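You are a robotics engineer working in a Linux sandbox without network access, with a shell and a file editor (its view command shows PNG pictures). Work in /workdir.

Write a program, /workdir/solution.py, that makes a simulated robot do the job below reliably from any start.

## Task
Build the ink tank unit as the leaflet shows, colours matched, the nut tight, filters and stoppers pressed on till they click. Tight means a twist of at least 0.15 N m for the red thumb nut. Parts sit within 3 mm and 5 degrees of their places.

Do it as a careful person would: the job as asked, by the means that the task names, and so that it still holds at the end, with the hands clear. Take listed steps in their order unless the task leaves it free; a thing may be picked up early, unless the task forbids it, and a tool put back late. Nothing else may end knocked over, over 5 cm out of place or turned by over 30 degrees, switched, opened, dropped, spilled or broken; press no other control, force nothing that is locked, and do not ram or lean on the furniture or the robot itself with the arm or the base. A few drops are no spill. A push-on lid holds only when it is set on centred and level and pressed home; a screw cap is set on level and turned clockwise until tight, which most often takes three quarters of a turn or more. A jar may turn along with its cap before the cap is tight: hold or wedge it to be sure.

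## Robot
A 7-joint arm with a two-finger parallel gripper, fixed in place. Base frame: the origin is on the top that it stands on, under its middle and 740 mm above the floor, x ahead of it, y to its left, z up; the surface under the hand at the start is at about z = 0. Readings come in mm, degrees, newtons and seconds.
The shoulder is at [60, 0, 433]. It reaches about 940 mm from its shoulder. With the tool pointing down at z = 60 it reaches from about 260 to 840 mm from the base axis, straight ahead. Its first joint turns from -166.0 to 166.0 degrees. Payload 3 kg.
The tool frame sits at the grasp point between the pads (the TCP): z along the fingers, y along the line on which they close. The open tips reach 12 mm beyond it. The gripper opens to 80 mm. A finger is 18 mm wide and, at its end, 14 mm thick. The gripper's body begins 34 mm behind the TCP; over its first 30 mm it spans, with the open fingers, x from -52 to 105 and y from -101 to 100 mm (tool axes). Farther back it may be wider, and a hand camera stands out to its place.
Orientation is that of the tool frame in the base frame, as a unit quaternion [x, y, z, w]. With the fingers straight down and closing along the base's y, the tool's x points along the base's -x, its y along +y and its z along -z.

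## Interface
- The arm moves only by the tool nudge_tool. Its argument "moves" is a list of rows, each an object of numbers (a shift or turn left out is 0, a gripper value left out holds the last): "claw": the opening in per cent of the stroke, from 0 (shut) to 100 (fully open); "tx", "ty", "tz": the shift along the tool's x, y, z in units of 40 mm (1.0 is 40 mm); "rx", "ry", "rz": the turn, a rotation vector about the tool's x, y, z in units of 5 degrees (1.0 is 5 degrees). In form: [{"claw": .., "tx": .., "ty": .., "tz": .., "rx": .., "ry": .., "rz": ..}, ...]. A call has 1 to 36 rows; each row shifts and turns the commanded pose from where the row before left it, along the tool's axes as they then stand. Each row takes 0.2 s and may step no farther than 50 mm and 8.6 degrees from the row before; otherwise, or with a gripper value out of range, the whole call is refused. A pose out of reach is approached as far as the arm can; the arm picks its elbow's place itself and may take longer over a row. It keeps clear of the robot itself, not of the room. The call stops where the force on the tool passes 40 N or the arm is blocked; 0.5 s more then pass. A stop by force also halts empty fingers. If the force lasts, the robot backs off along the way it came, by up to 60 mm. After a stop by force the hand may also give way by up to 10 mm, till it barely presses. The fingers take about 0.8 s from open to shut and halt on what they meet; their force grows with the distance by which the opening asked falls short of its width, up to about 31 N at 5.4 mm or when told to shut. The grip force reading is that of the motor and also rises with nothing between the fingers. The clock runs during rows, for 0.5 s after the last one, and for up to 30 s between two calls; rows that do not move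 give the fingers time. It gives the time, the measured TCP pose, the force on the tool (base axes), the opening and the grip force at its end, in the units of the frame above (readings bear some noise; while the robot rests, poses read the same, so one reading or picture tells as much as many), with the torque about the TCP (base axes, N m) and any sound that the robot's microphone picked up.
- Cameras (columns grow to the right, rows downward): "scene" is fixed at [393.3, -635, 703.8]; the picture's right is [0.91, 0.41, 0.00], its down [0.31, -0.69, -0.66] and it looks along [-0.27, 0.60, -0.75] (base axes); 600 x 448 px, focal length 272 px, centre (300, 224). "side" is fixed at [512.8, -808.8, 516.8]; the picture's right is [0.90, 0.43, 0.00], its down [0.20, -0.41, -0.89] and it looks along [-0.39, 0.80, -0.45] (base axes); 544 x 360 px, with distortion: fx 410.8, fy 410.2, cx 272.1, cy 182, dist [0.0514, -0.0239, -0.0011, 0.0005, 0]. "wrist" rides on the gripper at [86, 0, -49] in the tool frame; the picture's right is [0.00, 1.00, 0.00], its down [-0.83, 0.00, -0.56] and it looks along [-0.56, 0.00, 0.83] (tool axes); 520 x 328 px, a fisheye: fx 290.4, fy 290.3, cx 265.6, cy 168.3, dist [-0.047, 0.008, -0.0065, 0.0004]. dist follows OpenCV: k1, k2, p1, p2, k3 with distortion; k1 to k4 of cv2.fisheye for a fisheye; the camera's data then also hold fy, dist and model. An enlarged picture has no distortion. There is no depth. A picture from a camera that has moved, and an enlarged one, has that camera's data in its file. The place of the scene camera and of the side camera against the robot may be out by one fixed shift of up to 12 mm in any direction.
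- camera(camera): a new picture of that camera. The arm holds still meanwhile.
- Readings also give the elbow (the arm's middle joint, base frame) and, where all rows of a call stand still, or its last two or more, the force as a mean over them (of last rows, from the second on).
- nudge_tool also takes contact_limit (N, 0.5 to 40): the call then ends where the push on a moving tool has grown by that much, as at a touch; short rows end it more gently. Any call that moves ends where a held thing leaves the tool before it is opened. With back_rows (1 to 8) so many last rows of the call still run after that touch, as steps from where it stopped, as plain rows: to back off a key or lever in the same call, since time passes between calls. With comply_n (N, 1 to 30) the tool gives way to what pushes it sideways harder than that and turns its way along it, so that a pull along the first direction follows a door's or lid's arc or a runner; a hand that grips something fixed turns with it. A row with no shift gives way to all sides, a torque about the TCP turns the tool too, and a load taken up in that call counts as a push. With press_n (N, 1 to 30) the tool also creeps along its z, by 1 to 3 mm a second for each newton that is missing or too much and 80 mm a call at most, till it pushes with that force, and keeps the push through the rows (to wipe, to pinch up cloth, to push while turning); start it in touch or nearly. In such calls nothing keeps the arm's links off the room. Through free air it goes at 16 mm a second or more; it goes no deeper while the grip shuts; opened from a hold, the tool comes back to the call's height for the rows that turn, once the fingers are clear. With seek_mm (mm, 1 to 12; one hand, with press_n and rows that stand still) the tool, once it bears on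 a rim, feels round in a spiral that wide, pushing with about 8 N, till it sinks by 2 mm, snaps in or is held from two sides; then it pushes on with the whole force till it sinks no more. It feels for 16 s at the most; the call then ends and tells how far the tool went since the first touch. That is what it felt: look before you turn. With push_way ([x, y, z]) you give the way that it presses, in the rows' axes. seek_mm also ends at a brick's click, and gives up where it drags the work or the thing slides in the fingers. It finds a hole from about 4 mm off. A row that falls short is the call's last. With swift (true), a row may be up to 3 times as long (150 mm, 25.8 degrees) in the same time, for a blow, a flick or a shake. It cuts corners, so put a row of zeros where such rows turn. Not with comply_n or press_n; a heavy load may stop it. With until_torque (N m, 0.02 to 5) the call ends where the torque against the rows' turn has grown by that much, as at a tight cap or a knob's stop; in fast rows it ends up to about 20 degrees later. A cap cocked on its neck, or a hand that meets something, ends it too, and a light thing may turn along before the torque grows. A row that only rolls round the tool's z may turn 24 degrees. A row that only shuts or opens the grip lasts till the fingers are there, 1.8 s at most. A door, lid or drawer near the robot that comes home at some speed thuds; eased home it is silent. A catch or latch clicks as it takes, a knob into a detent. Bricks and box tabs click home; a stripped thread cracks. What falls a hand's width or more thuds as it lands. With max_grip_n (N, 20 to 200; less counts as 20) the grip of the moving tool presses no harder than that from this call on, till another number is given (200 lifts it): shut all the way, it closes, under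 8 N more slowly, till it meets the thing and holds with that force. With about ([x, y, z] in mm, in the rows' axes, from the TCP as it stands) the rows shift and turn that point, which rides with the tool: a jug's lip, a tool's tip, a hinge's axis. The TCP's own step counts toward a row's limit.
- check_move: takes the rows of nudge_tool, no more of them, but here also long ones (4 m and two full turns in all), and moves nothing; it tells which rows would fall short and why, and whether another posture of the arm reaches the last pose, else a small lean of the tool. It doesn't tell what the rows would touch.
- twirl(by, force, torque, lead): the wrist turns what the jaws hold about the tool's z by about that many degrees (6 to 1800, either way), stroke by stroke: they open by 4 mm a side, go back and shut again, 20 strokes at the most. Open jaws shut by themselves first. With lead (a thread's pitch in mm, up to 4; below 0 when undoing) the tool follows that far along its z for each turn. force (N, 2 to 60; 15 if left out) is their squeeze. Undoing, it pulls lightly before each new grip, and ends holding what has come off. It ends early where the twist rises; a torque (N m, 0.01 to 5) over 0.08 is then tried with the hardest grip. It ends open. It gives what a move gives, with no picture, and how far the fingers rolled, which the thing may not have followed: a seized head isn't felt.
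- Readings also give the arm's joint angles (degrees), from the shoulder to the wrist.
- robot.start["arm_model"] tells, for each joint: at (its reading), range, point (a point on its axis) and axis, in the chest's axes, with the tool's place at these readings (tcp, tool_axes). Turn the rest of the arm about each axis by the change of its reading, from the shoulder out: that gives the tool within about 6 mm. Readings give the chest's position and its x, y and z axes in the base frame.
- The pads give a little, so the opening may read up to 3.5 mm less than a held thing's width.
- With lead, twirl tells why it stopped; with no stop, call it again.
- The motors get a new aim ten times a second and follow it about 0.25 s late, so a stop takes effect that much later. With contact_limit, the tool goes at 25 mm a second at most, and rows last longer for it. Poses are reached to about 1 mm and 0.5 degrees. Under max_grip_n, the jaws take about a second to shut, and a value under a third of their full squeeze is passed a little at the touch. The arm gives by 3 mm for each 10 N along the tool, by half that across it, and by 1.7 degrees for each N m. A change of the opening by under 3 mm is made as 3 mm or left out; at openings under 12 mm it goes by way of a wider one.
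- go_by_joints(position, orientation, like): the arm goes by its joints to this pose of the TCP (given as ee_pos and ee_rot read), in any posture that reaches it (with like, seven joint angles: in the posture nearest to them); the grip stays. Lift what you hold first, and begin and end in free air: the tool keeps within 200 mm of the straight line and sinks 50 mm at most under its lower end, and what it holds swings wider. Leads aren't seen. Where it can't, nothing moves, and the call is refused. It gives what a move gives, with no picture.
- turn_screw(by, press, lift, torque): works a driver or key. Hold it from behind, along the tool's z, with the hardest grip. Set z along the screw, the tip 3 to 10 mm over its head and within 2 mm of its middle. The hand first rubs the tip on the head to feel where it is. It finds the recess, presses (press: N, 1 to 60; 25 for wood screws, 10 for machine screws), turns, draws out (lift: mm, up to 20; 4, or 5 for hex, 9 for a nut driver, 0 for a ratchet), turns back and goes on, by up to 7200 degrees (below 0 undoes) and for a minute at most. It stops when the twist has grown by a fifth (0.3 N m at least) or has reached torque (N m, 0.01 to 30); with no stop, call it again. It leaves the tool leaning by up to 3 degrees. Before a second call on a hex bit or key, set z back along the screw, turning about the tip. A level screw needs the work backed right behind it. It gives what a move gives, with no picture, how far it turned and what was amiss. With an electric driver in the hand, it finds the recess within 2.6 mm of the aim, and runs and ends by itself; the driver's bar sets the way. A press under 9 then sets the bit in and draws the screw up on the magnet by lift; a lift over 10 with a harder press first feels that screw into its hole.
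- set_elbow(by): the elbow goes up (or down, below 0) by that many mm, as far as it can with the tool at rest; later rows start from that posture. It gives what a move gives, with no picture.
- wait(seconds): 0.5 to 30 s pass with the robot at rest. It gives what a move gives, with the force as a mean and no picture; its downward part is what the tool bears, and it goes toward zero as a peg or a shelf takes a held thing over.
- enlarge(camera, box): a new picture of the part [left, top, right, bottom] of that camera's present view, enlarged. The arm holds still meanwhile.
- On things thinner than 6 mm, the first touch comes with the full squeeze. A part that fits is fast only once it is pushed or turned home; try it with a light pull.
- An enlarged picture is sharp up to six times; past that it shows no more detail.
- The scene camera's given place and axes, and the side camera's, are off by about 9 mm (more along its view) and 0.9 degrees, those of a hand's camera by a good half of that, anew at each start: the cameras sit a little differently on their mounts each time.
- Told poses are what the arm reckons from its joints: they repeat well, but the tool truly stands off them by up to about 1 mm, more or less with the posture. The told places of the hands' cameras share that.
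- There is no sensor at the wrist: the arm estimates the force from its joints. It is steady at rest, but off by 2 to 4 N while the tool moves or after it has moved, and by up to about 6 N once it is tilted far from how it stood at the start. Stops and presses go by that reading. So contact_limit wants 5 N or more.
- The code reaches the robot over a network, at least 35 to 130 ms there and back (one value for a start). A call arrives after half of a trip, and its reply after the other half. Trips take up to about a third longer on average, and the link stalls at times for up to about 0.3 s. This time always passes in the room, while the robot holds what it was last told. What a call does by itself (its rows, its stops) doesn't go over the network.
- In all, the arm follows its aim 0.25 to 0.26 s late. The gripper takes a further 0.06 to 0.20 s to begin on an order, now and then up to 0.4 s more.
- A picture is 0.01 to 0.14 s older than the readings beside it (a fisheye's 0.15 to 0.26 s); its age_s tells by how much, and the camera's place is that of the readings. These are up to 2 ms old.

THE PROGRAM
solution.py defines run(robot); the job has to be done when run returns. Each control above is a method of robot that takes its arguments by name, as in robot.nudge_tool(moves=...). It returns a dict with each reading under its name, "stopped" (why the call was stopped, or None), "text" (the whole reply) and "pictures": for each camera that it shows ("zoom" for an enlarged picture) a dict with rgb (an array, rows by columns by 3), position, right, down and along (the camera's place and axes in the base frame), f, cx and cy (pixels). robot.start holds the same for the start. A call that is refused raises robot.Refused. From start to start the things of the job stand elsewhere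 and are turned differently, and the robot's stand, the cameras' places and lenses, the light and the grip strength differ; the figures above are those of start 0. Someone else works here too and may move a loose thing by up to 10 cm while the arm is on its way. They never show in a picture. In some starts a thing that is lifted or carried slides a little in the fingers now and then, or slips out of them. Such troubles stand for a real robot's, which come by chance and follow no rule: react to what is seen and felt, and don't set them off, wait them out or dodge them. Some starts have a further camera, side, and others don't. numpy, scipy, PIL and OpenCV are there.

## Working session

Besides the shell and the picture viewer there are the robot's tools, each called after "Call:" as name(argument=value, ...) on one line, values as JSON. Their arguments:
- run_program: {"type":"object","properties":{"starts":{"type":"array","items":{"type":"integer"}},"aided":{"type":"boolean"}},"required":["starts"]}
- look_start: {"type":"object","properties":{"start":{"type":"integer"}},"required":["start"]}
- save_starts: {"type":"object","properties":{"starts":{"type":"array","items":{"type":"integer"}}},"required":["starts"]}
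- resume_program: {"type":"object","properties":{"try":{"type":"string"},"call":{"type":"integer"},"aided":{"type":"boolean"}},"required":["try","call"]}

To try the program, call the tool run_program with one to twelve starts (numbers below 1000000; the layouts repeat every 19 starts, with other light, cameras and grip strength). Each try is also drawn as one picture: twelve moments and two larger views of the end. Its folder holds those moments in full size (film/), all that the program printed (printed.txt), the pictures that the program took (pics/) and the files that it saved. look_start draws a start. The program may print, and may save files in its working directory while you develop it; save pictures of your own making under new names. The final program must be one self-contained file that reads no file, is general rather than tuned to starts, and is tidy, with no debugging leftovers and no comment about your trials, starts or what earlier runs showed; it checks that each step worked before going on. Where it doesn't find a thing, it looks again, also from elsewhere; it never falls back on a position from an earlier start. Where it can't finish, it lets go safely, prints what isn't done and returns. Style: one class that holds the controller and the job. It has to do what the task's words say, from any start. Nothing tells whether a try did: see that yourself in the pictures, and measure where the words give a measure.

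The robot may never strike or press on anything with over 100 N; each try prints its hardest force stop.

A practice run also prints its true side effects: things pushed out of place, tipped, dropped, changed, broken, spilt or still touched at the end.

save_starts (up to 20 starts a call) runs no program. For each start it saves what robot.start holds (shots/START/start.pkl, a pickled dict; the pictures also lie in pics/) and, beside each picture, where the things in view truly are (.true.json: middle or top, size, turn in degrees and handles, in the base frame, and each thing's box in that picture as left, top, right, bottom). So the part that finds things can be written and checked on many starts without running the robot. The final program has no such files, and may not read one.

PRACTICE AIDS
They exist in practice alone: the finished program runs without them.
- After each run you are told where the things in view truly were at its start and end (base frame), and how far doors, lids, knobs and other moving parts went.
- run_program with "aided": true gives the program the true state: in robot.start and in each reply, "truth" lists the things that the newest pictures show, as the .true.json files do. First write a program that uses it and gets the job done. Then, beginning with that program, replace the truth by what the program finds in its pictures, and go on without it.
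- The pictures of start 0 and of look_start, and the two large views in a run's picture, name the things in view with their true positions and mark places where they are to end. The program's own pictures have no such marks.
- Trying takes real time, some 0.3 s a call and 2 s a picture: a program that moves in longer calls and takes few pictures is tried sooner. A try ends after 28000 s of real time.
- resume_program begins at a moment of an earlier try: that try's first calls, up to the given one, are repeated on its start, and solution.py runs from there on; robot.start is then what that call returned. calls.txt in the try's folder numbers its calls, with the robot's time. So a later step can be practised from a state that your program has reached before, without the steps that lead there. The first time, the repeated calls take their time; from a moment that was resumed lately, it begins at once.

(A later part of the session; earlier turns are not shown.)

```bash
cd /workdir && cat src/e_*.py src/f_*.py
```

```text
    # ------------------------------------------------------------------ sight

    def settle_eye(self, view):
        """Places a view's camera by what is known of its mount."""
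        origin = view.tool @ pose(self.camera[:3, 3])
        view.eye = origin @ pose(self.mount[:3], self.mount[3:]) @ np.linalg.inv(origin) @ view.told
        return view

    @staticmethod
    def middle(thing, frame=None):
        return carry(thing.pose if frame is None else frame, (0, 0, MIDDLE[thing.kind]))

    def riders(self, thing):
        """The parts that move with a thing: for the holder, all that sit in the unit."""
        return [part for part in self.things.values() if thing is self.holder and part.begun and part is not self.held]

    def place(self, thing, frame, doubt=None):
        """Notes where a thing is, and how far out that may be."""
        for part in self.riders(thing):
            part.pose = frame @ np.linalg.inv(thing.pose) @ part.pose
        thing.pose, thing.doubt = frame, thing.doubt if doubt is None else doubt

    def members(self, thing, frame, screens):
        """A thing at a pose and the parts that sit fast on it, each with its offset and the boxes that may hide it."""
        group = [(thing, np.eye(4))] + [(part, np.linalg.inv(thing.pose) @ part.pose) for part in self.riders(thing)]
        blocks = {part.name: self.solids(part.kind, frame @ offset, min(part.doubt, 2)) for part, offset in group if len(group) > 1}
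        return [(part, offset, screens + [block for name in blocks if name != part.name for block in blocks[name]])
                for part, offset in group if part is thing or part.seated]

    def contour(self, view, thing, frame, spacing):
        """A thing's whole outline, with that of the parts on it."""
        if self.riders(thing):
            return self.seen_outline(view, self.members(thing, frame, []), frame, spacing)
        return outline(view, thing, frame, spacing)

    @staticmethod
    def seen_outline(view, members, frame, spacing, shift=(0, 0)):
        """The part of some joined things' outline that lies in the picture and behind nothing."""
        found = []
        for thing, offset, screens in members:
            contour = outline(view, thing, frame @ offset, spacing)
            contour.pixels = contour.pixels + shift
            seen = in_picture(view, contour.pixels)
            seen[seen] = ~hidden(view.eye[:3, 3], contour.places[seen], screens + view.hand)
            found.append({key: value[seen] for key, value in vars(contour).items()})
        return SimpleNamespace(**{key: np.concatenate([part[key] for part in found]) for key in found[0]})

    def fit(self, thing, guess, views, search, spread=None, axes=None, slop=0.5, mount=None):
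        """Fits a thing's outline to the edges in the views, starting up to `search` off.

        `spread` tells how far it may shift and turn from the guess along `axes`, and `slop` how far each picture
        may be off. With `mount`, a mean and an information matrix, the camera's mount is fitted as well.
        Gives the pose, the share of the outline that was found, the evidence for it and the new `mount`.
        """
        middle, grain = self.middle(thing, guess), GRAIN[thing.kind]
        members = self.members(thing, guess, self.obstacles(thing, *self.riders(thing)))
        axes = pose(middle) if axes is None else axes
        tilt = 20 if thing.kind in TURNED else 0.1 if thing.kind in ("holder", "leaflet") else 1
        spread = (20, 20, 0.5 if thing is self.holder else 4, tilt, tilt, 20) if spread is None else spread
        shown, scales, shifts = [], [], []
        for view in views:
            scale = view.f / np.linalg.norm(middle - view.eye[:3, 3])
            contour = self.seen_outline(view, members, guess, min(8 / scale, 1.2 * grain))
            if len(contour.tones) >= 12:
                steps = np.arange(-(2 * search // grain), 2 * search // grain + 1) * grain / 2
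                grid = np.array(list(product(steps, steps)))
                agreement = contrasts(view, contour, grid * scale, max(1.2, grain / 2 * scale))
                shown.append(view)
                scales.append(scale)
                shifts.append(grid[np.argmax(agreement - 0.03 * np.linalg.norm(grid, axis=1) / max(search, 1))])
        state = np.concatenate([np.zeros(6), self.mount, np.ravel(shifts)])
        mean, prior = np.zeros(len(state)), np.diag(np.concatenate([spread, np.ones(6), np.full(2 * len(shown), slop)]) ** -2.0)
        mean[6:12], prior[6:12, 6:12] = (self.mount, 1e12 * np.eye(6)) if mount is None else mount
        frame = guess
        for reach in grain * np.array((1.2, 1.0, 0.8, 0.6, 0.45, 0.3, 0.2, 0.2)):
            normal, pull, hits = prior.copy(), prior @ (mean - state), np.zeros(0)
            for index, (view, scale) in enumerate(zip(shown, scales)):
                own = slice(12 + 2 * index, 14 + 2 * index)
                contour = self.seen_outline(view, members, frame, min(6 / scale, 1.2 * grain), state[own] * scale)
                if not len(contour.tones):
                    continue
                misses, strengths = edges(view, contour, max(2.0, reach * scale))
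                rays = contour.places - view.eye[:3, 3]
                depths = (rays @ view.eye[:3, 2])[:, None]
                sideways = contour.normals @ view.eye[:3, :2].T
                slopes = view.f / depths * (sideways - np.sum(sideways * rays, 1, keepdims=True) / depths * view.eye[:3, 2])
                rows = np.zeros((len(rays), len(state)))
                rows[:, 0:3] = slopes @ axes[:3, :3]
                rows[:, 3:6] = np.radians(np.cross(contour.places - carry(axes, state[:3]), slopes) @ axes[:3, :3])
                rows[:, 6:9] = -slopes @ view.tool[:3, :3]
                rows[:, 9:12] = -np.radians(np.cross(rays, slopes) @ view.tool[:3, :3])
                rows[:, own] = contour.normals * scale
                weights = strengths / (1 + (misses / max(0.6, reach * scale / 3)) ** 2) / (1 + (0.3 * scale) ** 2)
                normal += rows.T @ (rows * weights[:, None])
                pull += rows.T @ (misses * weights)
                hits = np.append(hits, strengths * np.exp(-0.5 * (misses / max(0.8, 0.12 * grain * scale)) ** 2))
            state += np.linalg.solve(normal, pull)
            frame = axes @ pose(state[:3], state[3:6]) @ np.linalg.inv(axes) @ guess
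            if mount is not None:
                self.mount = state[6:12].copy()
                shown = [self.settle_eye(view) for view in shown]
        if thing.kind in TURNED:
            frame = pose(self.middle(thing, frame) - middle) @ swung(guess, guess[:3, 2], frame[:3, 2], middle)
        share = hits.sum() / (len(hits) + 4) - 0.02 * np.sum((state[12:] / slop) ** 2) / max(2 * len(shown), 1)
        return SimpleNamespace(pose=frame, share=share, evidence=(share - 0.4) * np.sqrt(len(hits)), views=len(shown),
                               mount=(state[6:12], np.linalg.inv(np.linalg.inv(normal)[6:12, 6:12])))

    @staticmethod
    def attitudes(kind, fallen, floor):
        """The poses in which a thing may rest on a floor, with its middle over the origin."""
        lying, step = (0, 90, 0), YAW_STEP.get(kind, 20)
        if kind == "nut":
            rests = [((0, 0, 0), 7.5, 1)] + [(lying, 12, 180)] * fallen
        elif kind in TURNED:
            rests = [(lying, 8, 360), ((0, 0, 0), MIDDLE[kind], 1), ((0, 180, 0), TURNED[kind][-1][2] - MIDDLE[kind], 1)]
        elif kind == "tank":
            sides = [((0, way, 0), TANK_HALF[0], 360) for way in (90, -90)] + [((way, 0, 0), TANK_HALF[1], 360) for way in (90, -90)]
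            rests = [((0, 0, 0), MIDDLE[kind], 360)] + sides * fallen
        elif kind == "bar":
            rests = [((0, 0, 0), WOOD_TOP - 1, 180)] + [((0, 0, 0), BAR_HALF[2], 180)] * fallen
        else:
            rests = [((0, 0, 0), MIDDLE[kind] - floor, 360)]
        return [pose((0, 0, height + floor), (0, 0, yaw)) @ pose(turn=turn) @ pose((0, 0, -MIDDLE[kind]))
                for turn, height, span in rests for yaw in range(0, span, step)]

    def guesses(self, thing, view, near, radius, fallen):
        """Poses on the floor within a radius of a place at which the thing's outline agrees with the view, each with how well."""
        grain, screens, found = GRAIN[thing.kind], self.obstacles(thing, *self.riders(thing)) + view.hand, []
        eye, size = view.eye[:3, 3], np.array(view.logs.shape[1::-1])
        attitudes = self.attitudes(thing.kind, fallen, max(near[2], TRAY_FLOOR / 2))
        anchor, shifted = np.array((0, 0, MIDDLE[thing.kind])), thing is self.holder and thing.pose is not None
        if shifted:
            attitudes, radius = [turn for turn in attitudes if turn[:3, 0] @ thing.pose[:3, 0] > 0.7], min(radius, 130)
        elif thing.kind in ANCHOR:
            anchor = np.array(ANCHOR[thing.kind])
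        height = carry(attitudes[0], anchor)[2]
        scale = view.f / np.linalg.norm(on_plane(view, view.centre, height) - eye)
        pixels = np.array(list(product(*(np.arange(2, end - 2, max(1.5, grain * scale)) for end in size))))
        logs = view.logs[pixels[:, 1].astype(int), pixels[:, 0].astype(int)]
        likely = toned(logs, thing.colour) > 0.15 if thing.colour in HUES else np.abs(chroma(logs)) < 0.3
        if shifted or thing.kind == "tank" and radius < 50:
            likely[:] = True
        if thing.colour not in HUES and thing.kind != "leaflet" and radius >= 50:
            span, sift, least = {"tank": (50, cv2.MORPH_GRADIENT, 0.3),
                                 "bar": (24, cv2.MORPH_TOPHAT, 0.2)}.get(thing.kind, (30, cv2.MORPH_BLACKHAT, 0.1))
            relief = cv2.morphologyEx(toned(view.logs, "white"), sift, np.ones((int(scale * span) | 1,) * 2, np.uint8))
            likely &= relief[pixels[:, 1].astype(int), pixels[:, 0].astype(int)] > least
        spots = on_plane(view, pixels, height)
        likely &= np.linalg.norm(spots[:, :2] - near[:2], axis=1) < radius
        likely[likely] = ~hidden(eye, spots[likely], screens)
        pixels, spots = pixels[likely], spots[likely]
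        cells = np.round((spots[:, :2] - near[:2]) / (60 * grain ** 0.3)) @ (1, 1000)
        for cell in set(cells):
            some, best = cells == cell, []
            for attitude in attitudes:
                placed = carry(attitude, anchor)
                frame = pose(on_plane(view, pixels[some].mean(axis=0), placed[2]) - placed) @ attitude
                contour = self.contour(view, thing, frame, 2 * grain)
                agreement = contrasts(view, contour, pixels[some] - pixels[some].mean(axis=0), max(1.2, 0.8 * grain * scale))
                top = np.argmax(agreement)
                best.append((agreement[top], pose(on_plane(view, pixels[some][top], placed[2]) - placed) @ attitude))
            found += sorted(best, key=lambda guess: -guess[0])[:12]
        return found

    def polished(self, thing, view, guess):
        """A guess, turned and shifted a little on its floor to where it agrees best with the view."""
        middle, grain = self.middle(thing, guess), GRAIN[thing.kind]
        pixel, depth = project(view, middle)
        step = grain / 2 * view.f / depth
        shifts = step * np.array(list(product(range(-6, 7), repeat=2)))
        frames = [pose(middle, (0, 0, yaw)) @ pose(-middle) @ guess for yaw in np.linspace(-1, 1, 5) * YAW_STEP.get(thing.kind, 20)]
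        agreement = np.array([contrasts(view, self.contour(view, thing, frame, grain), shifts, max(1.2, step)) for frame in frames])
        turn, shift = np.unravel_index(agreement.argmax(), agreement.shape)
        return pose(on_plane(view, pixel + shifts[shift], middle[2]) - middle) @ frames[turn]

    def possible(self, thing, frames):
        """Which poses of a thing keep out of the stand and of the things whose places are sure."""
        if thing.kind in ("holder", "leaflet"):
            return np.ones(len(frames), bool)
        unsure = [other for other in self.things.values() if other.doubt > (1 if other.colour == "black" else 4)]
        middle, half = self.solids(thing.kind, np.eye(4))[-1 if thing.kind == "stopper" else 0]
        return box_gaps(np.reshape(frames, (-1, 1, 4, 4)) @ middle, half[None], self.obstacles(thing, *unsure), 1.0) > -8

    def sightings(self, thing, views, near, radius, fallen=False, tries=9, slop=1.0):
        """Fits of a thing that is sought in the views within a radius of a place on a floor, the best first."""
        guesses = [(*guess, view) for view in views for guess in self.guesses(thing, view, near, radius, fallen)]
        guesses.sort(key=lambda guess: -guess[0])
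        tried, fits, size = [], [], 8 * GRAIN[thing.kind]
        for _, guess, view in compress(guesses, self.possible(thing, [guess[1] for guess in guesses])):
            beside = [other for other in tried if np.linalg.norm(self.middle(thing, guess) - self.middle(thing, other)) < size]
            alike = [np.linalg.norm(turn_of(np.linalg.inv(guess) @ other)) < 35 for other in beside]
            if len(tried) < tries and not any(alike) and (len(beside) < 3 or radius < 50):
                tried.append(guess)
                fits.append(self.fit(thing, self.polished(thing, view, guess), views, 5 + 2 * slop, slop=slop))
        if self.riders(thing):
            fits.append(self.fit(thing, thing.pose, views, 8, slop=slop))
        if fits and thing.kind == "tank":
            for step in (90, 180):
                best = best_of(fits).pose
                fits += [self.fit(thing, frame, views, 5, slop=slop) for frame in spun(best, step)]
        fits = compress(fits, self.possible(thing, [fit.pose for fit in fits]))
        return sorted((fit for fit in fits if fit.views), key=lambda fit: -fit.evidence)

    def find_trays(self, views):
        """Finds the trays by laying the plan of their rim over a chart of all thin wooden things in the views."""
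        corner, chart, plans = self.holder.pose[:2, 3] - 720, np.zeros((480, 480), np.float32), []
        spots = np.dstack([*np.meshgrid(*(corner[:, None] + 3 * np.arange(480))), np.full(chart.shape, WOOD_TOP)])
        for view in views:
            wood = cv2.morphologyEx(toned(view.logs, "wood"), cv2.MORPH_TOPHAT, np.ones((15, 15), np.uint8))
            wood = cv2.dilate(wood.clip(max=0.06), np.ones((3, 3), np.uint8))
            chart = np.maximum(chart, cv2.remap(wood, project(view, spots)[0].astype(np.float32), None, cv2.INTER_LINEAR))
        rim = (np.array(TRAY_HALF) - TRAY_RIM / 2) * ((1, 1), (1, -1), (-1, -1), (-1, 1))
        for yaw in range(180):
            loop = (rim @ pose(turn=(0, 0, yaw))[:2, :2].T / 3 + 72).round().astype(np.int32)
            plans.append(cv2.matchTemplate(chart, cv2.polylines(np.zeros((145, 145), np.float32), [loop], True, 1), cv2.TM_CCORR))
        scores, places = np.array(plans), []
        for tray in self.trays:
            yaw, row, column = np.unravel_index(scores.argmax(), scores.shape)
            places.append(spun(pose((*spots[row + 72, column + 72, :2], 0), (0, 0, yaw)), 180))
            scores[:, max(row - 70, 0):row + 70, max(column - 70, 0):column + 70] = 0
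            tray.pose = None
        pairs = [[best_of(self.fit(tray, frame, views, 3, (5, 5, 0.1, 0.02, 0.02, 2), slop=1.0) for frame in frames)
                  for tray, frames in zip(self.trays, order)] for order in (places, places[::-1])]
        for tray, fit in zip(self.trays, max(pairs, key=lambda pair: pair[0].evidence + pair[1].evidence)):
            if fit.share < SEEN - 0.1:
                raise RuntimeError(f"I don't find the {tray.name}")
            self.place(tray, raised(fit.pose, -fit.pose[2, 3]), 1.0)

    # ------------------------------------------------------------------ finding things

    def go_high(self, azimuth):
        """Takes the hand high over the table, close to the robot. Tells whether it got there."""
        joints, costs = self.postures((pose(turn=(0, 0, azimuth)) @ hand_pose((380, 0, 390), 0, 14))[None], self.obstacles())
        return costs[0] < np.inf and self.travel(joints[0])

    def mount_by_fingers(self):
        """What a picture of the fingers tells of the camera's mount."""
        self.set_opening(SIGHT_GAP)
        view = self.look(carry(self.tool, (0, 0, PAD_Z)), 100)
        self.set_opening(80)
        view.hand, fits = [], []
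        unknown = np.zeros(6), np.diag(np.repeat((6, 0.6), 3) ** -2.0)
        for depth in range(-16, 17, 4):
            self.mount = np.append(depth * unit(self.camera[:3, 3]), np.zeros(3))
            fits.append(self.fit(SimpleNamespace(kind="fingers", colour=None), view.tool, [self.settle_eye(view)], 14,
                                 spread=(0.2, 0.1, 0.3, 0.1, 0.1, 0.1), axes=view.tool, slop=0.1, mount=unknown))
        best = max(fits, key=lambda fit: fit.share)
        mount = best.mount if best.share > SEEN else unknown
        self.mount = mount[0]
        return mount

    def get_bearings(self):
        """Finds the holder and the leaflet, and learns from close looks at the holder how the camera is mounted."""
        holder, first, views, mount = self.holder, heading(self.tool[:3, 3]), [], None
        for azimuth in [first] + sorted(range(-140, 141, 35), key=lambda angle: abs(angle) + 0.5 * abs(angle - first)):
            if not self.go_high(azimuth):
                continue
            mount = mount or self.mount_by_fingers()
            views.append(self.look(carry(self.tool @ self.camera, (0, 0, 500)), 2000))
            if holder.pose is None:
                self.take_best(holder, self.sightings(holder, views[-1:], np.zeros(3), 1000, tries=3))
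            if holder.pose is not None and len(views) > 2:
                self.take_best(self.leaflet, self.sightings(self.leaflet, views, holder.pose[:3, 3], 350, tries=4))
            if self.leaflet.pose is not None:
                break
        else:
            raise RuntimeError("I don't find the holder and the leaflet")
        views = []
        for distance, slant in ((330, 20), (300, 34), (300, 34), (260, 44), (240, 24)):
            if self.face(self.middle(holder), distance, [(slant, 0)], views, [holder], holder.pose[:3, 1]):
                views.append(self.look(self.middle(holder), 270))
                level = raised(holder.pose, TABLE - holder.pose[2, 3])
                fit = self.fit(holder, level, views, 8, slop=0.5, mount=mount)
                if fit.share > SEEN:
                    self.place(holder, fit.pose, 0.5)
                else:
                    self.mount = mount[0]
                    views = [self.settle_eye(view) for view in views[:-1]]

    def take_best(self, thing, fits):
        """Notes the best of the fits as the thing's rough place, if it is good enough."""
        if fits and fits[0].share > SEEN:
            self.place(thing, fits[0].pose, 4.0)

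    def sweep(self, spots, towards=None):
        """Pictures from above of wide patches of the table."""
        return [self.look(spot, 430) for spot in spots if self.face(spot, 430, [(20, 0), (5, 0)], towards=towards)]

    def sweep_table(self, towards=None):
        patches = ((-400, -170), (-400, 90), (-130, 130), (-130, -170), (130, -170), (130, 130), (400, 90), (400, -170))
        return self.sweep(carry(self.holder.pose, [(x, y, 10) for x, y in patches]), towards)

    def survey(self):
        """Finds roughly where all the parts lie, and what ground they lie on."""
        views, doubtful = self.sweep_table(), []
        self.find_trays(views)
        for thing in self.things.values():
            if thing.pose is None:
                fits = self.sightings(thing, views, self.holder.pose[:3, 3], 750, tries=15 if thing.colour == "black" else 9)
                self.take_best(thing, fits)
                if not fits or fits[0].share < SEEN + 0.12:
                    doubtful.append((thing, fits))
        for thing, fits in doubtful:
            if not self.follow_up(thing, fits, []):
                self.search(thing, self.holder.pose[:3, 3])
        places = [self.middle(thing) for thing in self.things.values()]
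        places += list(corners(self.floors()[1:]))
        places += list(carry(self.leaflet.pose, [(side * LEAFLET_WIDTH / 2, 0, 0) for side in (-1, 1)]))
        self.known_ground, self.home = cv2.convexHull(np.array(places, np.float32)[:, :2].copy()), self.holder.pose

    def rested(self, thing, frame):
        """A fitted pose, set down on the floor that it nearly touches; a turned part's y axis is made level."""
        middle, least = self.middle(thing, frame), {"bar": 0.025, "tank": 0.05}.get(thing.kind, 0.1)
        if thing.kind in TURNED and abs(frame[2, 2]) < 0.98:
            slope = np.degrees(np.arccos(np.clip(frame[2, 2], -1, 1)))
            frame = pose(middle, (0, 0, heading(frame[:3, 2]))) @ pose(turn=(0, slope, 0)) @ pose((0, 0, -MIDDLE[thing.kind]))
        frame = swung(frame, frame[:3, :3] @ np.where(np.abs(frame[2, :3]) > least, frame[2, :3], 0), (0, 0, 1), middle)
        lowest = corners(self.solids(thing.kind, frame))[:, 2].min()
        return raised(frame, self.floor_at(middle) - lowest) if lowest < self.floor_at(middle) + 3 else frame

    def settled(self, thing, frame, views, search=3):
        """Fits a thing anew as it rests, free only to shift and turn on the floor."""
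        return self.fit(thing, self.rested(thing, frame), views, search, spread=(5, 5, 0.02, 0.02, 0.02, 10))

    def examine(self, thing):
        """Looks closely, from two sides, for a thing where it is thought to be. Tells whether it is there."""
        (distance, span), near, views = CLOSE_UP[thing.kind], self.middle(thing), []
        lowest = corners(self.solids(thing.kind, thing.pose))[:, 2].min()
        ground = np.append(near[:2], lowest if lowest > WOOD_TOP + 5 else 0)
        for _ in range(3):
            if not self.face(near, distance, [(34, 0), (14, 20), (20, 0)], views, [thing, *self.riders(thing)]):
                break
            views.append(self.look(near, span))
            if len(views) > 1:
                fits = self.sightings(thing, views, ground, 60 if thing is self.holder else 25, fallen=True, slop=0.6)
                if fits and fits[0].share > SEEN and fits[0].views > 1:
                    self.place(thing, self.settled(thing, fits[0].pose, views).pose, 0.5)
                    self.watch_trays(views)
                    return True
                if not fits or fits[0].share < SEEN - 0.15:
                    break
        thing.doubt = 5.0
        return False

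    def follow_up(self, thing, fits, empty):
        """Examines the best of the fits, but for the places that proved empty. Tells whether it found the thing."""
        count, before = len(empty), thing.pose
        for fit in fits:
            spot = self.middle(thing, fit.pose)
            if fit.share > SEEN - 0.12 and len(empty) < count + 3 and all(np.linalg.norm(spot - other) > 20 for other in empty):
                self.place(thing, fit.pose, 5.0)
                if self.examine(thing):
                    return True
                empty.append(spot)
        self.place(thing, before)
        return False

    def search(self, thing, near):
        """Finds a thing round about a place, else anywhere on the table or on the unit."""
        ground = np.append(near[:2], 0)
        tops = [np.append(self.holder.pose[:2, 3], top) for top in (BAY_RIM, BAY_FLOOR + TANK_HEIGHT + 3) if thing is not self.holder]
        for rounds in (((False, 0), (False, 120), (True, 240)), ((True, 0), (True, 120))):
            empty = []
            for wide, towards in rounds:
                towards = pose(turn=(0, 0, towards))[:3, 0]
                views = self.sweep_table(towards) if wide else self.sweep([ground], towards)
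                fits = self.sightings(thing, views, ground, 1000, fallen=True, tries=15)
                fits += [fit for top in tops for fit in self.sightings(thing, views, top, 120, fallen=True, tries=4)]
                if self.follow_up(thing, sorted(fits, key=lambda fit: -fit.evidence), empty):
                    return
        raise RuntimeError(f"I don't find the {thing.name}")

    def locate(self, thing):
        """Finds a thing exactly: where it was last seen, or else wherever it has got to."""
        if not self.examine(thing):
            self.search(thing, self.middle(thing))

    def watch_trays(self, views):
        """Renews where the trays stand from close views, and finds them anew if one has gone from its place."""
        for tray in self.trays:
            fit = self.fit(tray, tray.pose, views, 3, (2, 2, 0.1, 0.02, 0.02, 0.4))
            if fit.evidence > 0.5:
                self.place(tray, raised(fit.pose, -fit.pose[2, 3]))
            elif fit.evidence < -2.5:
                self.find_trays(self.sweep_table())
                return

    def watch_tanks(self, near):
        """Follows up any loose tank near a place that no longer stands where it stood."""
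        loose = [thing for thing in self.things.values() if thing.kind == "tank" and not thing.seated
                 and thing.pose is not None and 1 < np.linalg.norm(self.middle(thing) - near) < 280]
        view = self.look(near, 2000) if loose else None
        for thing in loose:
            fit = self.fit(thing, thing.pose, [view], 5, slop=1.0)
            if fit.views and fit.evidence < -0.5:
                self.locate(thing)
```

```bash
cd /workdir && cat src/g_*.py
```

```text
    # ------------------------------------------------------------------ planning

    def ways_down(self, tools, boxes, opening, rise, closed=None, load=()):
        """For tool poses that are come at from `rise` above: the joints up there, and a cost (inf: barred)."""
        joints, costs = np.zeros((len(tools), 7)), np.full(len(tools), np.inf)
        gaps = np.where(self.clearance(tools, self.floors(), opening, closed, most=1.0) > 0, 8.0, 0.0)
        for lift in [height for height in (0, 4, 10, 20, 40, 70) if height < rise] + [rise]:
            free = gaps > 0
            gaps[free] = np.minimum(gaps[free], self.clearance(
                raised(tools[free], lift), boxes, opening, None if lift else closed, load, most=8.0))
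        free = np.flatnonzero(gaps > 0)
        if len(free):
            joints[free], costs[free] = self.postures(tools[free], boxes, rise)
            costs[free] += 6 / (gaps[free] + 1)
        return joints, costs

    def holds(self, kind, frame):
        """How the pads may close on a thing: the direction, its width that way, the places between them, a cost."""
        if kind == "holder":
            width, heights = NUT_HANDLE if self.things["thumb nut"].begun else STUD_HANDLE
            return [(frame[:3, 0], 3.5, [(side * x, y, BAY_RIM + 1.5) for x in WALL_X for y in (6, 13) for side in (1, -1)], 0)] + [
                (turn[:3, 1], width, [(0, 0, height) for height in heights], 4) for turn in spun(frame, 15)[:12]]
        along = [(0, 0, height) for height in GRIP_AT[kind]]
        if kind == "tank":
            return [(frame[:3, 1], 2 * TANK_HALF[1], along, 0), (frame[:3, 0], 2 * TANK_HALF[0], along, 0)]
        if kind == "bar":
            return [(frame[:3, 1], 2 * BAR_HALF[1], along, 0), (frame[:3, 2], 2 * BAR_HALF[2], along, 0)]
        width, length = 2 * max(part[0] for part in TURNED[kind]), TURNED[kind][-1][2]
        if abs(frame[2, 2]) > 0.8:
            return [(turn[:3, 1], width, along, 0) for turn in spun(frame, 15)[:12]]
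        return [(frame[:3, 1], width, along, 0), (frame[:3, 2], length, [(0, y, length / 2) for y in (0, -4, 4)], 3)]

    def grasps(self, kind, frame, awkward=False):
        """Ways to take a part at a pose: the tool's pose, the part's pose in the shut hand, widths and a cost.

        The pads may meet it askew or rolled and square it up as they shut; awkward grasps go farther in that.
        """
        floor, rolls = self.floor_at(frame[:3, 3]), (0, -10, 10, -20, 20)
        lying = bool(kind in TURNED and abs(frame[2, 2]) <= 0.8)
        if awkward:
            skews = list(product(range(-44, 45, 11) if lying else (0, -10, 10), rolls))
        else:
            skews = [(0, roll) for roll in rolls[:5 if kind == "bar" else 3 if lying else 1]] + [(-18, 0), (18, 0)] * lying
        found = []
        for normal, width, places, penalty in self.holds(kind, frame):
            if abs(normal[2]) > 0.4:
                continue
            for (rank, place), side, pitch, (skew, roll) in product(enumerate(places), (90, -90), PITCHES, skews):
                place = carry(frame, place)
                tool = hand_pose((0, 0, 0), heading(normal) + side + skew, pitch, roll)
                tool[:3, 3] = place - PAD_Z * tool[:3, 2]
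                opening = width + SLACK + 0.2 * abs(skew)
                lowest = carry(tool, corners(self.hand_boxes(opening)[-6:]))[:, 2].min()
                rise = max(0.0, floor + 1.0 - lowest)
                tool = raised(tool, rise)
                squared = swung(frame, normal, tool[:3, 1] * np.sign(tool[:3, 1] @ normal), place)
                cost = penalty + 0.3 * rank + abs(pitch) / 25 + abs(skew) / 5 + abs(roll) / 3 + rise / 4
                found.append(SimpleNamespace(tool=tool, grip=np.linalg.inv(tool) @ squared, width=width, skew=abs(skew),
                                             opening=opening, cost=cost))
        return found

    def takes(self, thing, grasps):
        """Those of the grasps that the arm can make, cheapest first, and only one of those that hold the part alike."""
        boxes, own = self.obstacles(thing), self.solids(thing.kind, thing.pose)
        if thing is self.holder:
            del own[1]  # the bays, which the fingers may enter
        for opening, width in {(grasp.opening, grasp.width) for grasp in grasps}:
            alike = [grasp for grasp in grasps if (grasp.opening, grasp.width) == (opening, width)]
            tools = np.array([grasp.tool for grasp in alike])
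            joints, costs = self.ways_down(tools, boxes, opening, APPROACH, closed=width)
            costs[self.clearance(tools, own, opening, most=2.0) < 1] = np.inf
            for grasp, above, cost in zip(alike, joints, costs):
                repeats = sum(np.abs(grasp.tool[:3, :3] - tool[:3, :3]).max() < 0.2 for tool in thing.failed)
                grasp.joints, grasp.cost = above, grasp.cost + cost + 5 * repeats
        found = {}
        for grasp in sorted((grasp for grasp in grasps if grasp.cost < np.inf), key=lambda grasp: grasp.cost):
            key = grasp.grip[:3, 2 * (thing.kind in TURNED):] * (20, 20, 20, 1)[2 * (thing.kind in TURNED):]
            found.setdefault(tuple(np.round(key).astype(int).ravel()), grasp)
        return list(found.values())

    def seat(self, thing):
        """The pose that a part has in the finished unit."""
        top = BAY_FLOOR + TANK_HEIGHT
        if thing.kind in PORT_Y:
            sunk = TANK_HEIGHT + PORT_HEIGHT - ENTRY[thing.kind]
            return self.things[f"{thing.colour} tank"].pose @ pose((0, PORT_Y[thing.kind], sunk))
        return self.holder.pose @ pose({"tank": (BAY_X.get(thing.colour, 0), 0, BAY_FLOOR),
                                        "bar": (0, 0, top + BAR_HALF[2]),
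                                        "nut": (0, 0, top + 2 * BAR_HALF[2])}[thing.kind])

    @staticmethod
    def fit_grip(kind, grip):
        """Whether a part that lies so in the hand can be set into the unit."""
        lean = np.degrees(np.arccos(np.clip(-grip[2, 2], -1, 1)))
        if kind in ("tank", "bar"):
            return abs(grip[1, 1]) > 0.99 and lean < (47 if kind == "tank" else 25)
        return abs(grip[1, 2]) < 0.1 and lean < (3 if kind == "nut" else 55)

    def twirl_costs(self, joints):
        """Costs of postures for turning the nut, which rolls the fifth and the last joint forward."""
        return np.abs(joints[:, 6] - self.limits[6].mean() + 70) / 20 + np.maximum(joints[:, 4] - 60, 0) / 5

    def setting(self, thing, grip, width):
        """The cheapest way to set a part, held so, into the unit: its turn on its seat, the joints above and a cost."""
        spins = spun(np.eye(4), {"tank": 360, "bar": 180, "nut": 20}.get(thing.kind, 10))
        joints, costs = self.ways_down(self.seat(thing) @ spins @ np.linalg.inv(grip), self.obstacles(thing),
                                       width + RELEASE, HOVER[thing.kind], closed=width - 2)
        if thing.kind == "nut":
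            costs += self.twirl_costs(joints)
        return SimpleNamespace(spin=spins[costs.argmin()], joints=joints[costs.argmin()], cost=costs.min())

    def direct_take(self, thing):
        """The best grasp with which the part can go straight into the unit, or None."""
        best, least, floor = None, np.inf, np.inf
        grasps = [grasp for grasp in self.grasps(thing.kind, thing.pose) if self.fit_grip(thing.kind, grasp.grip)]
        for take in self.takes(thing, grasps)[:40]:
            if take.cost + min(floor, 8) - 2 < least:
                cost = self.setting(thing, take.grip, take.width).cost
                floor = min(floor, cost)
                if take.cost + cost < least:
                    best, least = take, take.cost + cost
        return best

    def free_spots(self, thing):
        """Clear places on the table or in a tray, between the things that were found there."""
        radius = {"bar": 105, "tank": 42}.get(thing.kind, 32)
        spots = np.array([spot for spot in carry(self.holder.pose, list(product(range(-520, 521, 40), range(-280, 281, 40), [0])))
                          if cv2.pointPolygonTest(self.known_ground, (spot[0], spot[1]), True) > 25])
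        frames = np.array([[pose(spot + (0, 0, 61))] for spot in spots])
        boxes = self.obstacles(thing) + self.solids("holder", self.home)
        gaps = box_gaps(frames, np.array([(radius, radius, 60.0)]), boxes, most=50.0)
        chosen = []
        for index in np.argsort(np.linalg.norm(spots - self.middle(thing), axis=1) / 20 - gaps):
            if gaps[index] > -70 * (thing.kind == "bar") and all(np.linalg.norm(spots[index] - spot) > 70 for spot in chosen):
                chosen.append(spots[index])
        if not chosen:
            raise RuntimeError(f"I find no clear place for the {thing.name}")
        return chosen[:12]

    def resting_poses(self, thing):
        """Sets of poses on clear places for a part, the best set first: upright, lying if it rolls, and as it lay.

        Each pose has a cost, which is low where the part can be taken with a grip that is fit to set it in.
        """
        spots, boxes = self.free_spots(thing), self.obstacles(thing)
        for attitude in [np.eye(4)] + [pose(turn=(0, 90, 0))] * (thing.kind in PORT_Y) + [thing.pose]:
            frame = pose(-self.middle(thing, attitude)) @ attitude
            frame = raised(frame, -corners(self.solids(thing.kind, frame))[:, 2].min())
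            goals = np.array([turn @ frame for spot in spots for turn in spun(pose((*spot[:2], self.floor_at(spot))), 20)])
            costs = np.full(len(goals), 30.0)
            grasps = [grasp for grasp in self.grasps(thing.kind, goals[0]) if self.fit_grip(thing.kind, grasp.grip)]
            grasps.sort(key=lambda grasp: grasp.cost)
            fit = (grasp for grasp in grasps[:20] if self.setting(thing, grasp.grip, grasp.width).cost < np.inf)
            if grasps:
                grasp = next(fit, grasps[0])
                tools = goals @ np.linalg.inv(goals[0]) @ grasp.tool
                costs = np.minimum(costs, self.ways_down(tools, boxes, grasp.opening, APPROACH)[1])
            yield goals, costs + np.linalg.norm(goals[:, :2, 3] - self.middle(thing)[:2], axis=1) / 150

    def laying(self, thing, grip, width, goals, costs):
        """The cheapest way to put a part, held so, down at one of the goals: the tool's pose, the joints above, a cost.

        Where the hand needs the room, the part is let go a little tilted.
        """
        if thing.kind in TURNED:
            grip = grip @ pose(turn=(0, 0, heading(grip[2])))
        load, boxes = self.solids(thing.kind, grip, 3.0), self.obstacles(thing)
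        outermost = corners(self.solids(thing.kind, grip)).T
        floors = (goals[:, 2] @ np.vstack([corners(self.solids(thing.kind, np.eye(4))).T, np.ones(outermost.shape[1])])).min(axis=1)
        tilts = (6, 9, 12, 15) + (() if abs(goals[0][2, 2]) > 0.9 else (22, 30))
        for limit, tilt in product((25, np.inf), [0] + [way * tilt for tilt in tilts for way in (1, -1)]):
            tools = goals @ np.linalg.inv(grip) @ pose(turn=(0, tilt, 0))
            tools[:, 2, 3] = floors - (tools[:, 2, :3] @ outermost).min(axis=1)
            some = np.flatnonzero((tools[:, 2, 2] < -0.6) & (costs < limit))
            joints, extra = self.ways_down(tools[some], boxes, width + SLACK, APPROACH, load=load)
            extra += costs[some] + abs(tilt) / 2
            if extra.min(initial=np.inf) < np.inf:
                return SimpleNamespace(tool=tools[some[extra.argmin()]], joints=joints[extra.argmin()], cost=extra.min())
        return None

    def roundabout_take(self, thing):
        """A grasp with which the part can be put down again so that it is better to take."""
        takes = {}
        for awkward in (False, True):
            for take in [] if takes else self.takes(thing, self.grasps(thing.kind, thing.pose, awkward)):
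                takes.setdefault(tuple(np.round(20 * take.grip[:3, 2]).astype(int)), take)
        for goals, costs in self.resting_poses(thing):
            best, least = None, np.inf
            for take in takes.values():
                laying = take.cost + 6 < least and self.laying(thing, take.grip, take.width, goals, costs)
                if laying and take.cost + laying.cost < least:
                    best, least = take, take.cost + laying.cost
            if best:
                return best
        raise RuntimeError(f"I find no way to take the {thing.name}")

    def way_up(self):
        """Shifts that take the held part up from where it lay, round anything that overhangs it."""
        boxes, load = self.obstacles(), self.load()
        least = min(self.clearance(self.tool, boxes, self.gap, load=load)[0] - 0.5, 2.0)
        for far, angle in [(0, 0)] + list(product((25, 50, 75, 110), range(0, 360, 30))):
            aside = pose(turn=(0, 0, angle))[:3, 0] * far + (0, 0, 16)
            shifts = np.vstack([np.linspace((0, 0, 16), aside, 8), np.linspace(aside, aside + (0, 0, 110), 12)])
            tools = np.array([pose(shift) for shift in shifts]) @ self.tool
            if self.clearance(tools, boxes, self.gap, load=load).min() > least and self.follow(tools[[7, 10]], self.joints)[1].all():
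                return [(0, 0, 16), aside, aside + (0, 0, APPROACH - 16)] if far else [(0, 0, APPROACH)]
        return [(0, 0, 16)]
```

```bash
cd /workdir && cat src/h_*.py
```

```text
    # ------------------------------------------------------------------ handling

    def lower(self, goal, slow):
        """Goes down to the goal, the last `slow` mm gently. Gives the height that is left if a touch stops it."""
        above = raised(goal, min(slow, self.tool[2, 3] - goal[2, 3]))
        reply = self.nudge(self.rows(above, 5.0) + self.rows(goal, 1.5, start=above), contact_limit=TOUCH)
        left = self.tool[2, 3] - goal[2, 3]
        if left > 3 and not reply["stopped"]:
            raise RuntimeError("the arm doesn't reach down there")
        return left if reply["stopped"] else 0.0

    def press(self, force, **options):
        """Pushes straight down."""
        return self.nudge([{}] * 10, press_n=force, push_way=(-self.tool[2, :3]).tolist(), **options)

    def check_hold(self):
        if self.gap < self.held.width - 4:
            raise RuntimeError(f"the {self.held.name} slipped in the fingers")

    def let_go(self, slack, rise):
        """Opens the fingers a little, notes where the part stays and goes up."""
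        thing, self.held = self.held, None
        self.place(thing, self.tool @ thing.grip, 2.0)
        self.set_opening(max(thing.width + slack, self.gap))
        self.line(raised(self.tool, rise), 10.0)

    def close_on(self, thing, take):
        """Shuts the fingers on a thing, after a last look at it from just above."""
        thing.failed.append(take.tool)
        self.set_opening(take.opening)
        self.go(take.joints)
        fit = self.settled(thing, thing.pose, [self.look(self.middle(thing), CLOSE_UP[thing.kind][1])])
        change = fit.pose @ np.linalg.inv(thing.pose)
        if fit.views and (fit.share < SEEN - 0.1 or np.linalg.norm(turn_of(change)) > 8
                          or np.linalg.norm(self.middle(thing, fit.pose) - self.middle(thing)) > 3.5):
            raise RuntimeError(f"the {thing.name} is no longer where it was")
        self.place(thing, fit.pose)
        goal = change @ take.tool
        self.line(raised(goal, self.tool[2, 3] - goal[2, 3]))
        if self.lower(goal, 4.0) > 3.0:
            raise RuntimeError(f"something was in the way of the fingers at the {thing.name}")
        miss = np.linalg.inv(self.tool) @ goal
        self.held, thing.grip, thing.width = thing, pose((0, -miss[1, 3], 0)) @ miss @ take.grip, take.width
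        self.set_opening(0)
        self.rest()
        if not max(take.width - 4, 0.8) < self.gap < take.width + 1.5 + take.skew * (thing.kind == "tank") / 3:
            self.let_go(SLACK, 0)
            raise RuntimeError(f"the fingers didn't get a good hold of the {thing.name}")
        thing.failed.clear()

    def pick(self, thing, take):
        self.close_on(thing, take)
        start = self.tool
        for shift in self.way_up():
            self.line(pose(shift) @ start, 10.0)
        self.check_hold()

    def check_grip(self):
        """Sees how the part lies in the fingers."""
        thing = self.held
        self.check_hold()
        frame = self.tool @ thing.grip
        view = self.look(self.middle(thing, frame), {"tank": 130, "bar": 200}.get(thing.kind, 45))
        pads, fits, view.hand = self.tool @ pose((0, 0, PAD_Z)), [], view.hand[:6]
        for turn, search, play in [(0, 0, 1), (0, 4, 1), (0, 0, 6)] + [(turn, 8, 6) for turn in (0, 10, -10, 22, -22, 40, -40)]:
            guess = pads @ pose(turn=(0, turn, 0)) @ np.linalg.inv(pads) @ frame
            fits.append(self.fit(thing, guess, [view], search, (1.2, 0.3, 1.2, 0.7, play, 0.7), pads, slop=0.1))
            fits[-1].evidence -= 0.1 * play
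            if fits[0].share > SEEN + 0.3:
                break
        best = best_of(fits)
        if best.share < SEEN - 0.1:
            raise RuntimeError(f"I can't make out how the {thing.name} lies in the fingers")
        thing.grip = np.linalg.inv(self.tool) @ best.pose

    def lay_down(self):
        """Lays the held part on a clear place, so that it is well to take again."""
        thing = self.held
        plan = next(filter(None, (self.laying(thing, thing.grip, thing.width, *rests) for rests in self.resting_poses(thing))), None)
        if plan is None:
            raise RuntimeError(f"I find no place to lay the {thing.name} down")
        self.go(plan.joints)
        self.check_hold()
        self.lower(raised(plan.tool, -4.0), 14.0)
        self.let_go(SLACK, APPROACH)

    def cramped(self):
        """Whether the unit has been moved so near the robot's stand or the leaflet that the hand lacks room round it."""
        boxes = self.obstacles(*(thing for thing in self.things.values() if thing is not self.leaflet))
        here, there = box_gaps(raised(np.array([[self.holder.pose], [self.home]]), 195), np.array([(125.0, 125.0, 135.0)]), boxes)
        return here < min(there - (25 if self.things["clamp bar"].seated else 4), 10)

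    def slide_back(self):
        """Slides the unit towards its place, as far as one grasp allows. Tells whether there was a way to.

        The hand goes a little farther, as the unit lags behind it. It doesn't turn the unit by the nut.
        """
        holder, start = self.holder, self.holder.pose[:3, 3]
        way = (self.home[:3, 3] - start + 15 * unit(self.home[:3, 3] - start)) * (1, 1, 0)
        turn = turn_of(self.home @ np.linalg.inv(holder.pose)) * (not self.things["thumb nut"].begun)
        steps = np.array([pose(start + share * way, share * turn) @ pose(-start) for share in np.linspace(0, 1, 11)])
        boxes, (plate, half) = self.obstacles(holder, *self.riders(holder)), self.solids("holder", holder.pose)[0]
        gaps, plans = box_gaps((steps @ plate)[:, None], half[None], boxes), []
        for take in self.takes(holder, self.grasps("holder", holder.pose))[:40]:
            tools = steps @ take.tool
            clear = (gaps > min(gaps[0], 0) - 4) & (self.clearance(tools, boxes, take.opening) > 1)
            count = np.argmin(np.append(clear & self.follow(tools, take.joints)[1], False))
            if (count - 1) / 10 * np.linalg.norm(way) > 12:
                plans.append((take.cost - count / 2, take, steps[count - 1]))
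        if plans:
            _, take, change = min(plans, key=lambda plan: plan[0])
            holder.tries += 1
            try:
                self.close_on(holder, take)
                self.nudge(self.rows(change @ self.tool, 5.0), contact_limit=DRAG)
            finally:
                if self.held:
                    self.let_go(SLACK, APPROACH)
                holder.doubt = 5.0
            self.locate(holder)
        return bool(plans)

    # ------------------------------------------------------------------ assembling

    def sight_unit(self, thing):
        """Renews from here where the unit stands, and the tank on which a part is to sit. Gives the picture."""
        view = self.look(self.seat(thing)[:3, 3], 160)
        level = raised(self.holder.pose, TABLE - self.holder.pose[2, 3])
        fit = best_of(self.fit(self.holder, level, [view], search, (3, 3, 0.4, 0.05, 0.05, 1), slop=0.05) for search in (0, 6))
        if fit.share < SEEN - 0.15:
            self.holder.doubt = 5.0
            raise RuntimeError("the unit is no longer where it was")
        self.place(self.holder, fit.pose)
        if thing.kind in PORT_Y:
            tank = self.things[f"{thing.colour} tank"]
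            fit = self.fit(tank, tank.pose, [view], 1, (0.5, 0.5, 0.2, 0.2, 0.2, 0.7), slop=0.05)
            if fit.share > SEEN:
                self.place(tank, fit.pose)
        return view

    def over_seat(self, thing, frame):
        """How high a part at this pose is above its seat, or None if it isn't in line with that."""
        offset = np.linalg.inv(self.seat(thing)) @ frame
        upright = (abs(offset[2, 2]) if thing.kind in ("nut", "bar") else offset[2, 2]) > 0.985
        x, y, z = self.middle(thing, offset)
        return z - MIDDLE[thing.kind] if upright and np.hypot(x, y) < 4 else None

    def sight_in(self, thing):
        """Brings the held part over its seat by sight. Gives the tool's pose with the part home."""
        for _ in range(3):
            plan = self.setting(thing, thing.grip, thing.width)
            if plan.cost == np.inf or not self.fit_grip(thing.kind, thing.grip):
                raise RuntimeError(f"the {thing.name} can't be set in as it is held")
            self.go(plan.joints)
            planned = self.seat(thing) @ plan.spin @ np.linalg.inv(thing.grip)
            self.check_grip()
            self.sight_unit(thing)
            goal = self.seat(thing) @ plan.spin @ np.linalg.inv(thing.grip)
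            change = np.linalg.inv(planned) @ goal
            if np.linalg.norm(change[:3, 3]) < 4 and np.linalg.norm(turn_of(change)) < 3:
                self.line(raised(goal, self.tool[2, 3] - goal[2, 3]))
                return goal
        raise RuntimeError(f"the {thing.name} doesn't stay put in the fingers")

    def set_on(self, thing):
        """Feels the held part onto its seat, and presses it on if it is one that clicks."""
        entry, clicks = ENTRY[thing.kind], thing.kind in PORT_Y
        for _ in range(3):
            goal = self.sight_in(thing)
            self.clicked = False
            if self.lower(raised(goal, entry - 2), 6.0) < 0.5:
                self.lower(raised(goal, -1.0), 6.0)
            self.check_hold()
            if self.tool[2, 3] - goal[2, 3] > (8.0 if thing.kind == "nut" else 2.0) or clicks and not self.clicked:
                self.press(PRESS[thing.kind], seek_mm=3 if thing.kind in TURNED else 4)
                self.check_hold()
            left = self.tool[2, 3] - goal[2, 3]
            if self.clicked or left < (entry - 1.5 if thing.kind in TURNED else 3.0):
                thing.begun = True
                return
            self.line(raised(self.tool, HOVER[thing.kind] - left), 10.0)
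        raise RuntimeError(f"the {thing.name} doesn't go in")

    def height_on_seat(self, thing):
        """How far above its seat a part stands, as seen from here."""
        view, seat = self.sight_unit(thing), self.seat(thing)
        if thing.kind in TURNED:
            view = self.look(self.middle(thing, seat), 70)
        tilt = 3 if thing.kind in TURNED else 1
        fit = best_of(self.fit(thing, raised(seat, height), [view], search, (0.5, 0.5, 3, tilt, tilt, 1), slop=0.2)
                      for height in (0, 3, 6, 9) for search in (0, 2))
        height = self.over_seat(thing, fit.pose)
        if fit.share < SEEN - 0.05 or height is None:
            thing.begun = False
            raise RuntimeError(f"I don't see the {thing.name} on its seat")
        self.place(thing, raised(seat, height), 0.3)
        return height

    def come_over(self, thing, tools, opening):
        """Takes the empty hand above the best of some poses at a part on its seat. Gives that pose, set by sight."""
        joints, costs = self.ways_down(tools, self.obstacles(thing), opening, HOVER[thing.kind])
        if thing.kind == "nut":
            costs += self.twirl_costs(joints)
        if costs.min() == np.inf:
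            raise RuntimeError(f"I find no way to the {thing.name}")
        self.set_opening(opening)
        self.go(joints[costs.argmin()])
        before = thing.pose[:3, 3]
        self.height_on_seat(thing)
        goal = pose(thing.pose[:3, 3] - before) @ tools[costs.argmin()]
        self.line(raised(goal, self.tool[2, 3] - goal[2, 3]))
        return goal

    def tighten(self, nut):
        """Runs the nut down the stud till the twist is reached. Tells whether it was."""
        if self.held is None:
            grips = spun(hand_pose(carry(nut.pose, (0, 0, GRIP_AT["nut"][0] + PAD_Z)), 0), 20)
            if self.lower(self.come_over(nut, grips, nut.width + 12), 4.0) > 2:
                raise RuntimeError("something was in the way of the fingers at the nut")
            self.held, nut.grip = nut, np.linalg.inv(self.tool) @ nut.pose
        start, tight = self.tool[:2, 3], False
        for _ in range(14):
            tight = "rose to the torque" in self.note(self.robot.twirl(by=300, torque=TIGHT, lead=THREAD_PITCH))["text"]
            if tight or self.room(self.joints)[:6].min() < 3 or np.linalg.norm(self.tool[:2, 3] - start) > 4:
                break
        self.let_go(SLACK, HOVER["nut"])
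        return tight

    def press_home(self, thing):
        """Presses on a part's top with the shut fingers. Tells whether it clicked."""
        top = carry(thing.pose, (0, 0, TURNED[thing.kind][-1][2]))
        self.clicked = False
        self.lower(raised(self.come_over(thing, spun(hand_pose(top + (0, 0, FINGER_TIP), 0), 15), 0.0), -5.0), 9.0)
        self.press(PRESS[thing.kind] + 2)
        self.line(raised(self.tool, HOVER[thing.kind]), 10.0)
        return self.clicked

    def make_fast(self, thing):
        """Lets go of a part on its seat, tightens it or presses it home, and checks that it sits."""
        if thing.kind == "nut":
            sits = self.tighten(thing) and self.height_on_seat(thing) < 1.8
        elif thing.kind in PORT_Y:
            sits = self.held is thing and self.clicked
            if self.held:
                self.let_go(RELEASE, HOVER[thing.kind])
                self.place(thing, raised(self.seat(thing), 2.0), 0.3)
            sits = sits or self.press_home(thing) or self.press_home(thing) or self.height_on_seat(thing) < 0.7
        else:
            if self.held:
                self.let_go(SLACK, 45.0)
            sits = thing.begun = self.height_on_seat(thing) < 2.0
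        if not sits:
            raise RuntimeError(f"the {thing.name} doesn't sit fast yet")
        self.place(thing, self.seat(thing), 0.3)
        thing.seated = True

    # ------------------------------------------------------------------ the job

    def work_on(self, thing):
        """One go at a part: finds it, takes it, and builds it in or lays it down better."""
        if self.holder.doubt > 1:
            self.locate(self.holder)
        while self.cramped() and self.holder.tries < MOST_TRIES:
            if self.held:
                self.lay_down()
            if not self.slide_back():
                break
        if not (self.held or thing.begun):
            self.locate(thing)
            height = self.over_seat(thing, thing.pose)
            thing.begun = height is not None and height < (ENTRY[thing.kind] if thing.kind in TURNED else 2.0) and (
                thing.kind != "tank" or thing.pose[:3, 1] @ self.holder.pose[:3, 1] > 0)
        if not (self.held or thing.begun):
            self.watch_tanks(self.middle(thing))
            take = self.direct_take(thing)
            self.pick(thing, take or self.roundabout_take(thing))
            if not take:
                return self.lay_down()
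        if not thing.begun:
            self.set_on(thing)
        self.make_fast(thing)

    def recover(self):
        """Gets the hand up after something went wrong, and empty unless it is the unit that has moved."""
        thing = self.held
        if thing:
            height = self.over_seat(thing, self.tool @ thing.grip)
            if thing.begun or height is not None and height < ENTRY[thing.kind] - 1.5:
                self.let_go(RELEASE if thing.kind in PORT_Y else SLACK, 0.0)
        self.rest()
        if self.held and self.gap < 2.5:
            self.held, fallen = None, self.tool @ thing.grip
            self.place(thing, raised(fallen, TABLE - corners(self.solids(thing.kind, fallen))[:, 2].min()), 5.0)
            thing.tries -= 0.8
        for rise in (60, 40, 20, 10):
            tools = np.array([raised(self.tool, height) for height in np.linspace(0, rise, 7)])
            gaps = self.clearance(tools, self.obstacles(), self.gap, load=self.load())
            if self.tool[2, 3] < 160 and gaps.min() >= min(gaps[0], 2) - 1:
                self.line(tools[-1], 10.0)
                break
        if self.held and self.holder.doubt <= 1:
            self.lay_down()

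    def next_part(self):
        """The part to work on: of the first kind that isn't built in, the one that gave the least trouble."""
        for kind in ("tank", "bar", "nut", "filter", "stopper"):
            waiting = [thing for thing in self.things.values() if thing.kind == kind and not thing.seated]
            if waiting:
                return self.held or min(waiting, key=lambda thing: (thing.doubt < 5, thing.tries // 2))
        return None

    def stand_clear(self):
        """Lets go of anything held where it can do no harm, and takes the hand away."""
        def set_down():
            if self.held:
                self.lower(raised(self.tool, -self.tool[2, 3]), 30.0)
                self.let_go(SLACK, APPROACH)

        for step in (self.recover, lambda: self.held and self.lay_down(), set_down, lambda: self.go_high(heading(self.tool[:3, 3]))):
            with suppress(RuntimeError, self.robot.Refused):
                step()

    def build(self):
        troubles = 0
        while (thing := self.next_part()) and thing.tries < MOST_TRIES and troubles < MOST_TROUBLES:
            try:
                if troubles:
                    self.recover()
                thing = self.next_part()
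                thing.tries += 1
                if self.known_ground is None:
                    self.get_bearings()
                    self.survey()
                self.work_on(thing)
                troubles = 0
            except (RuntimeError, self.robot.Refused) as trouble:
                print(f"Trouble with the {thing.name}: {trouble}.")
                troubles += 1
        self.stand_clear()
        missing = [thing.name for thing in self.things.values() if thing.kind in ENTRY and not thing.seated]
        print(f"Not done: {', '.join(missing)}." if missing else "The ink tank unit is built.")


def run(robot):
    InkUnitBuilder(robot).build()
```

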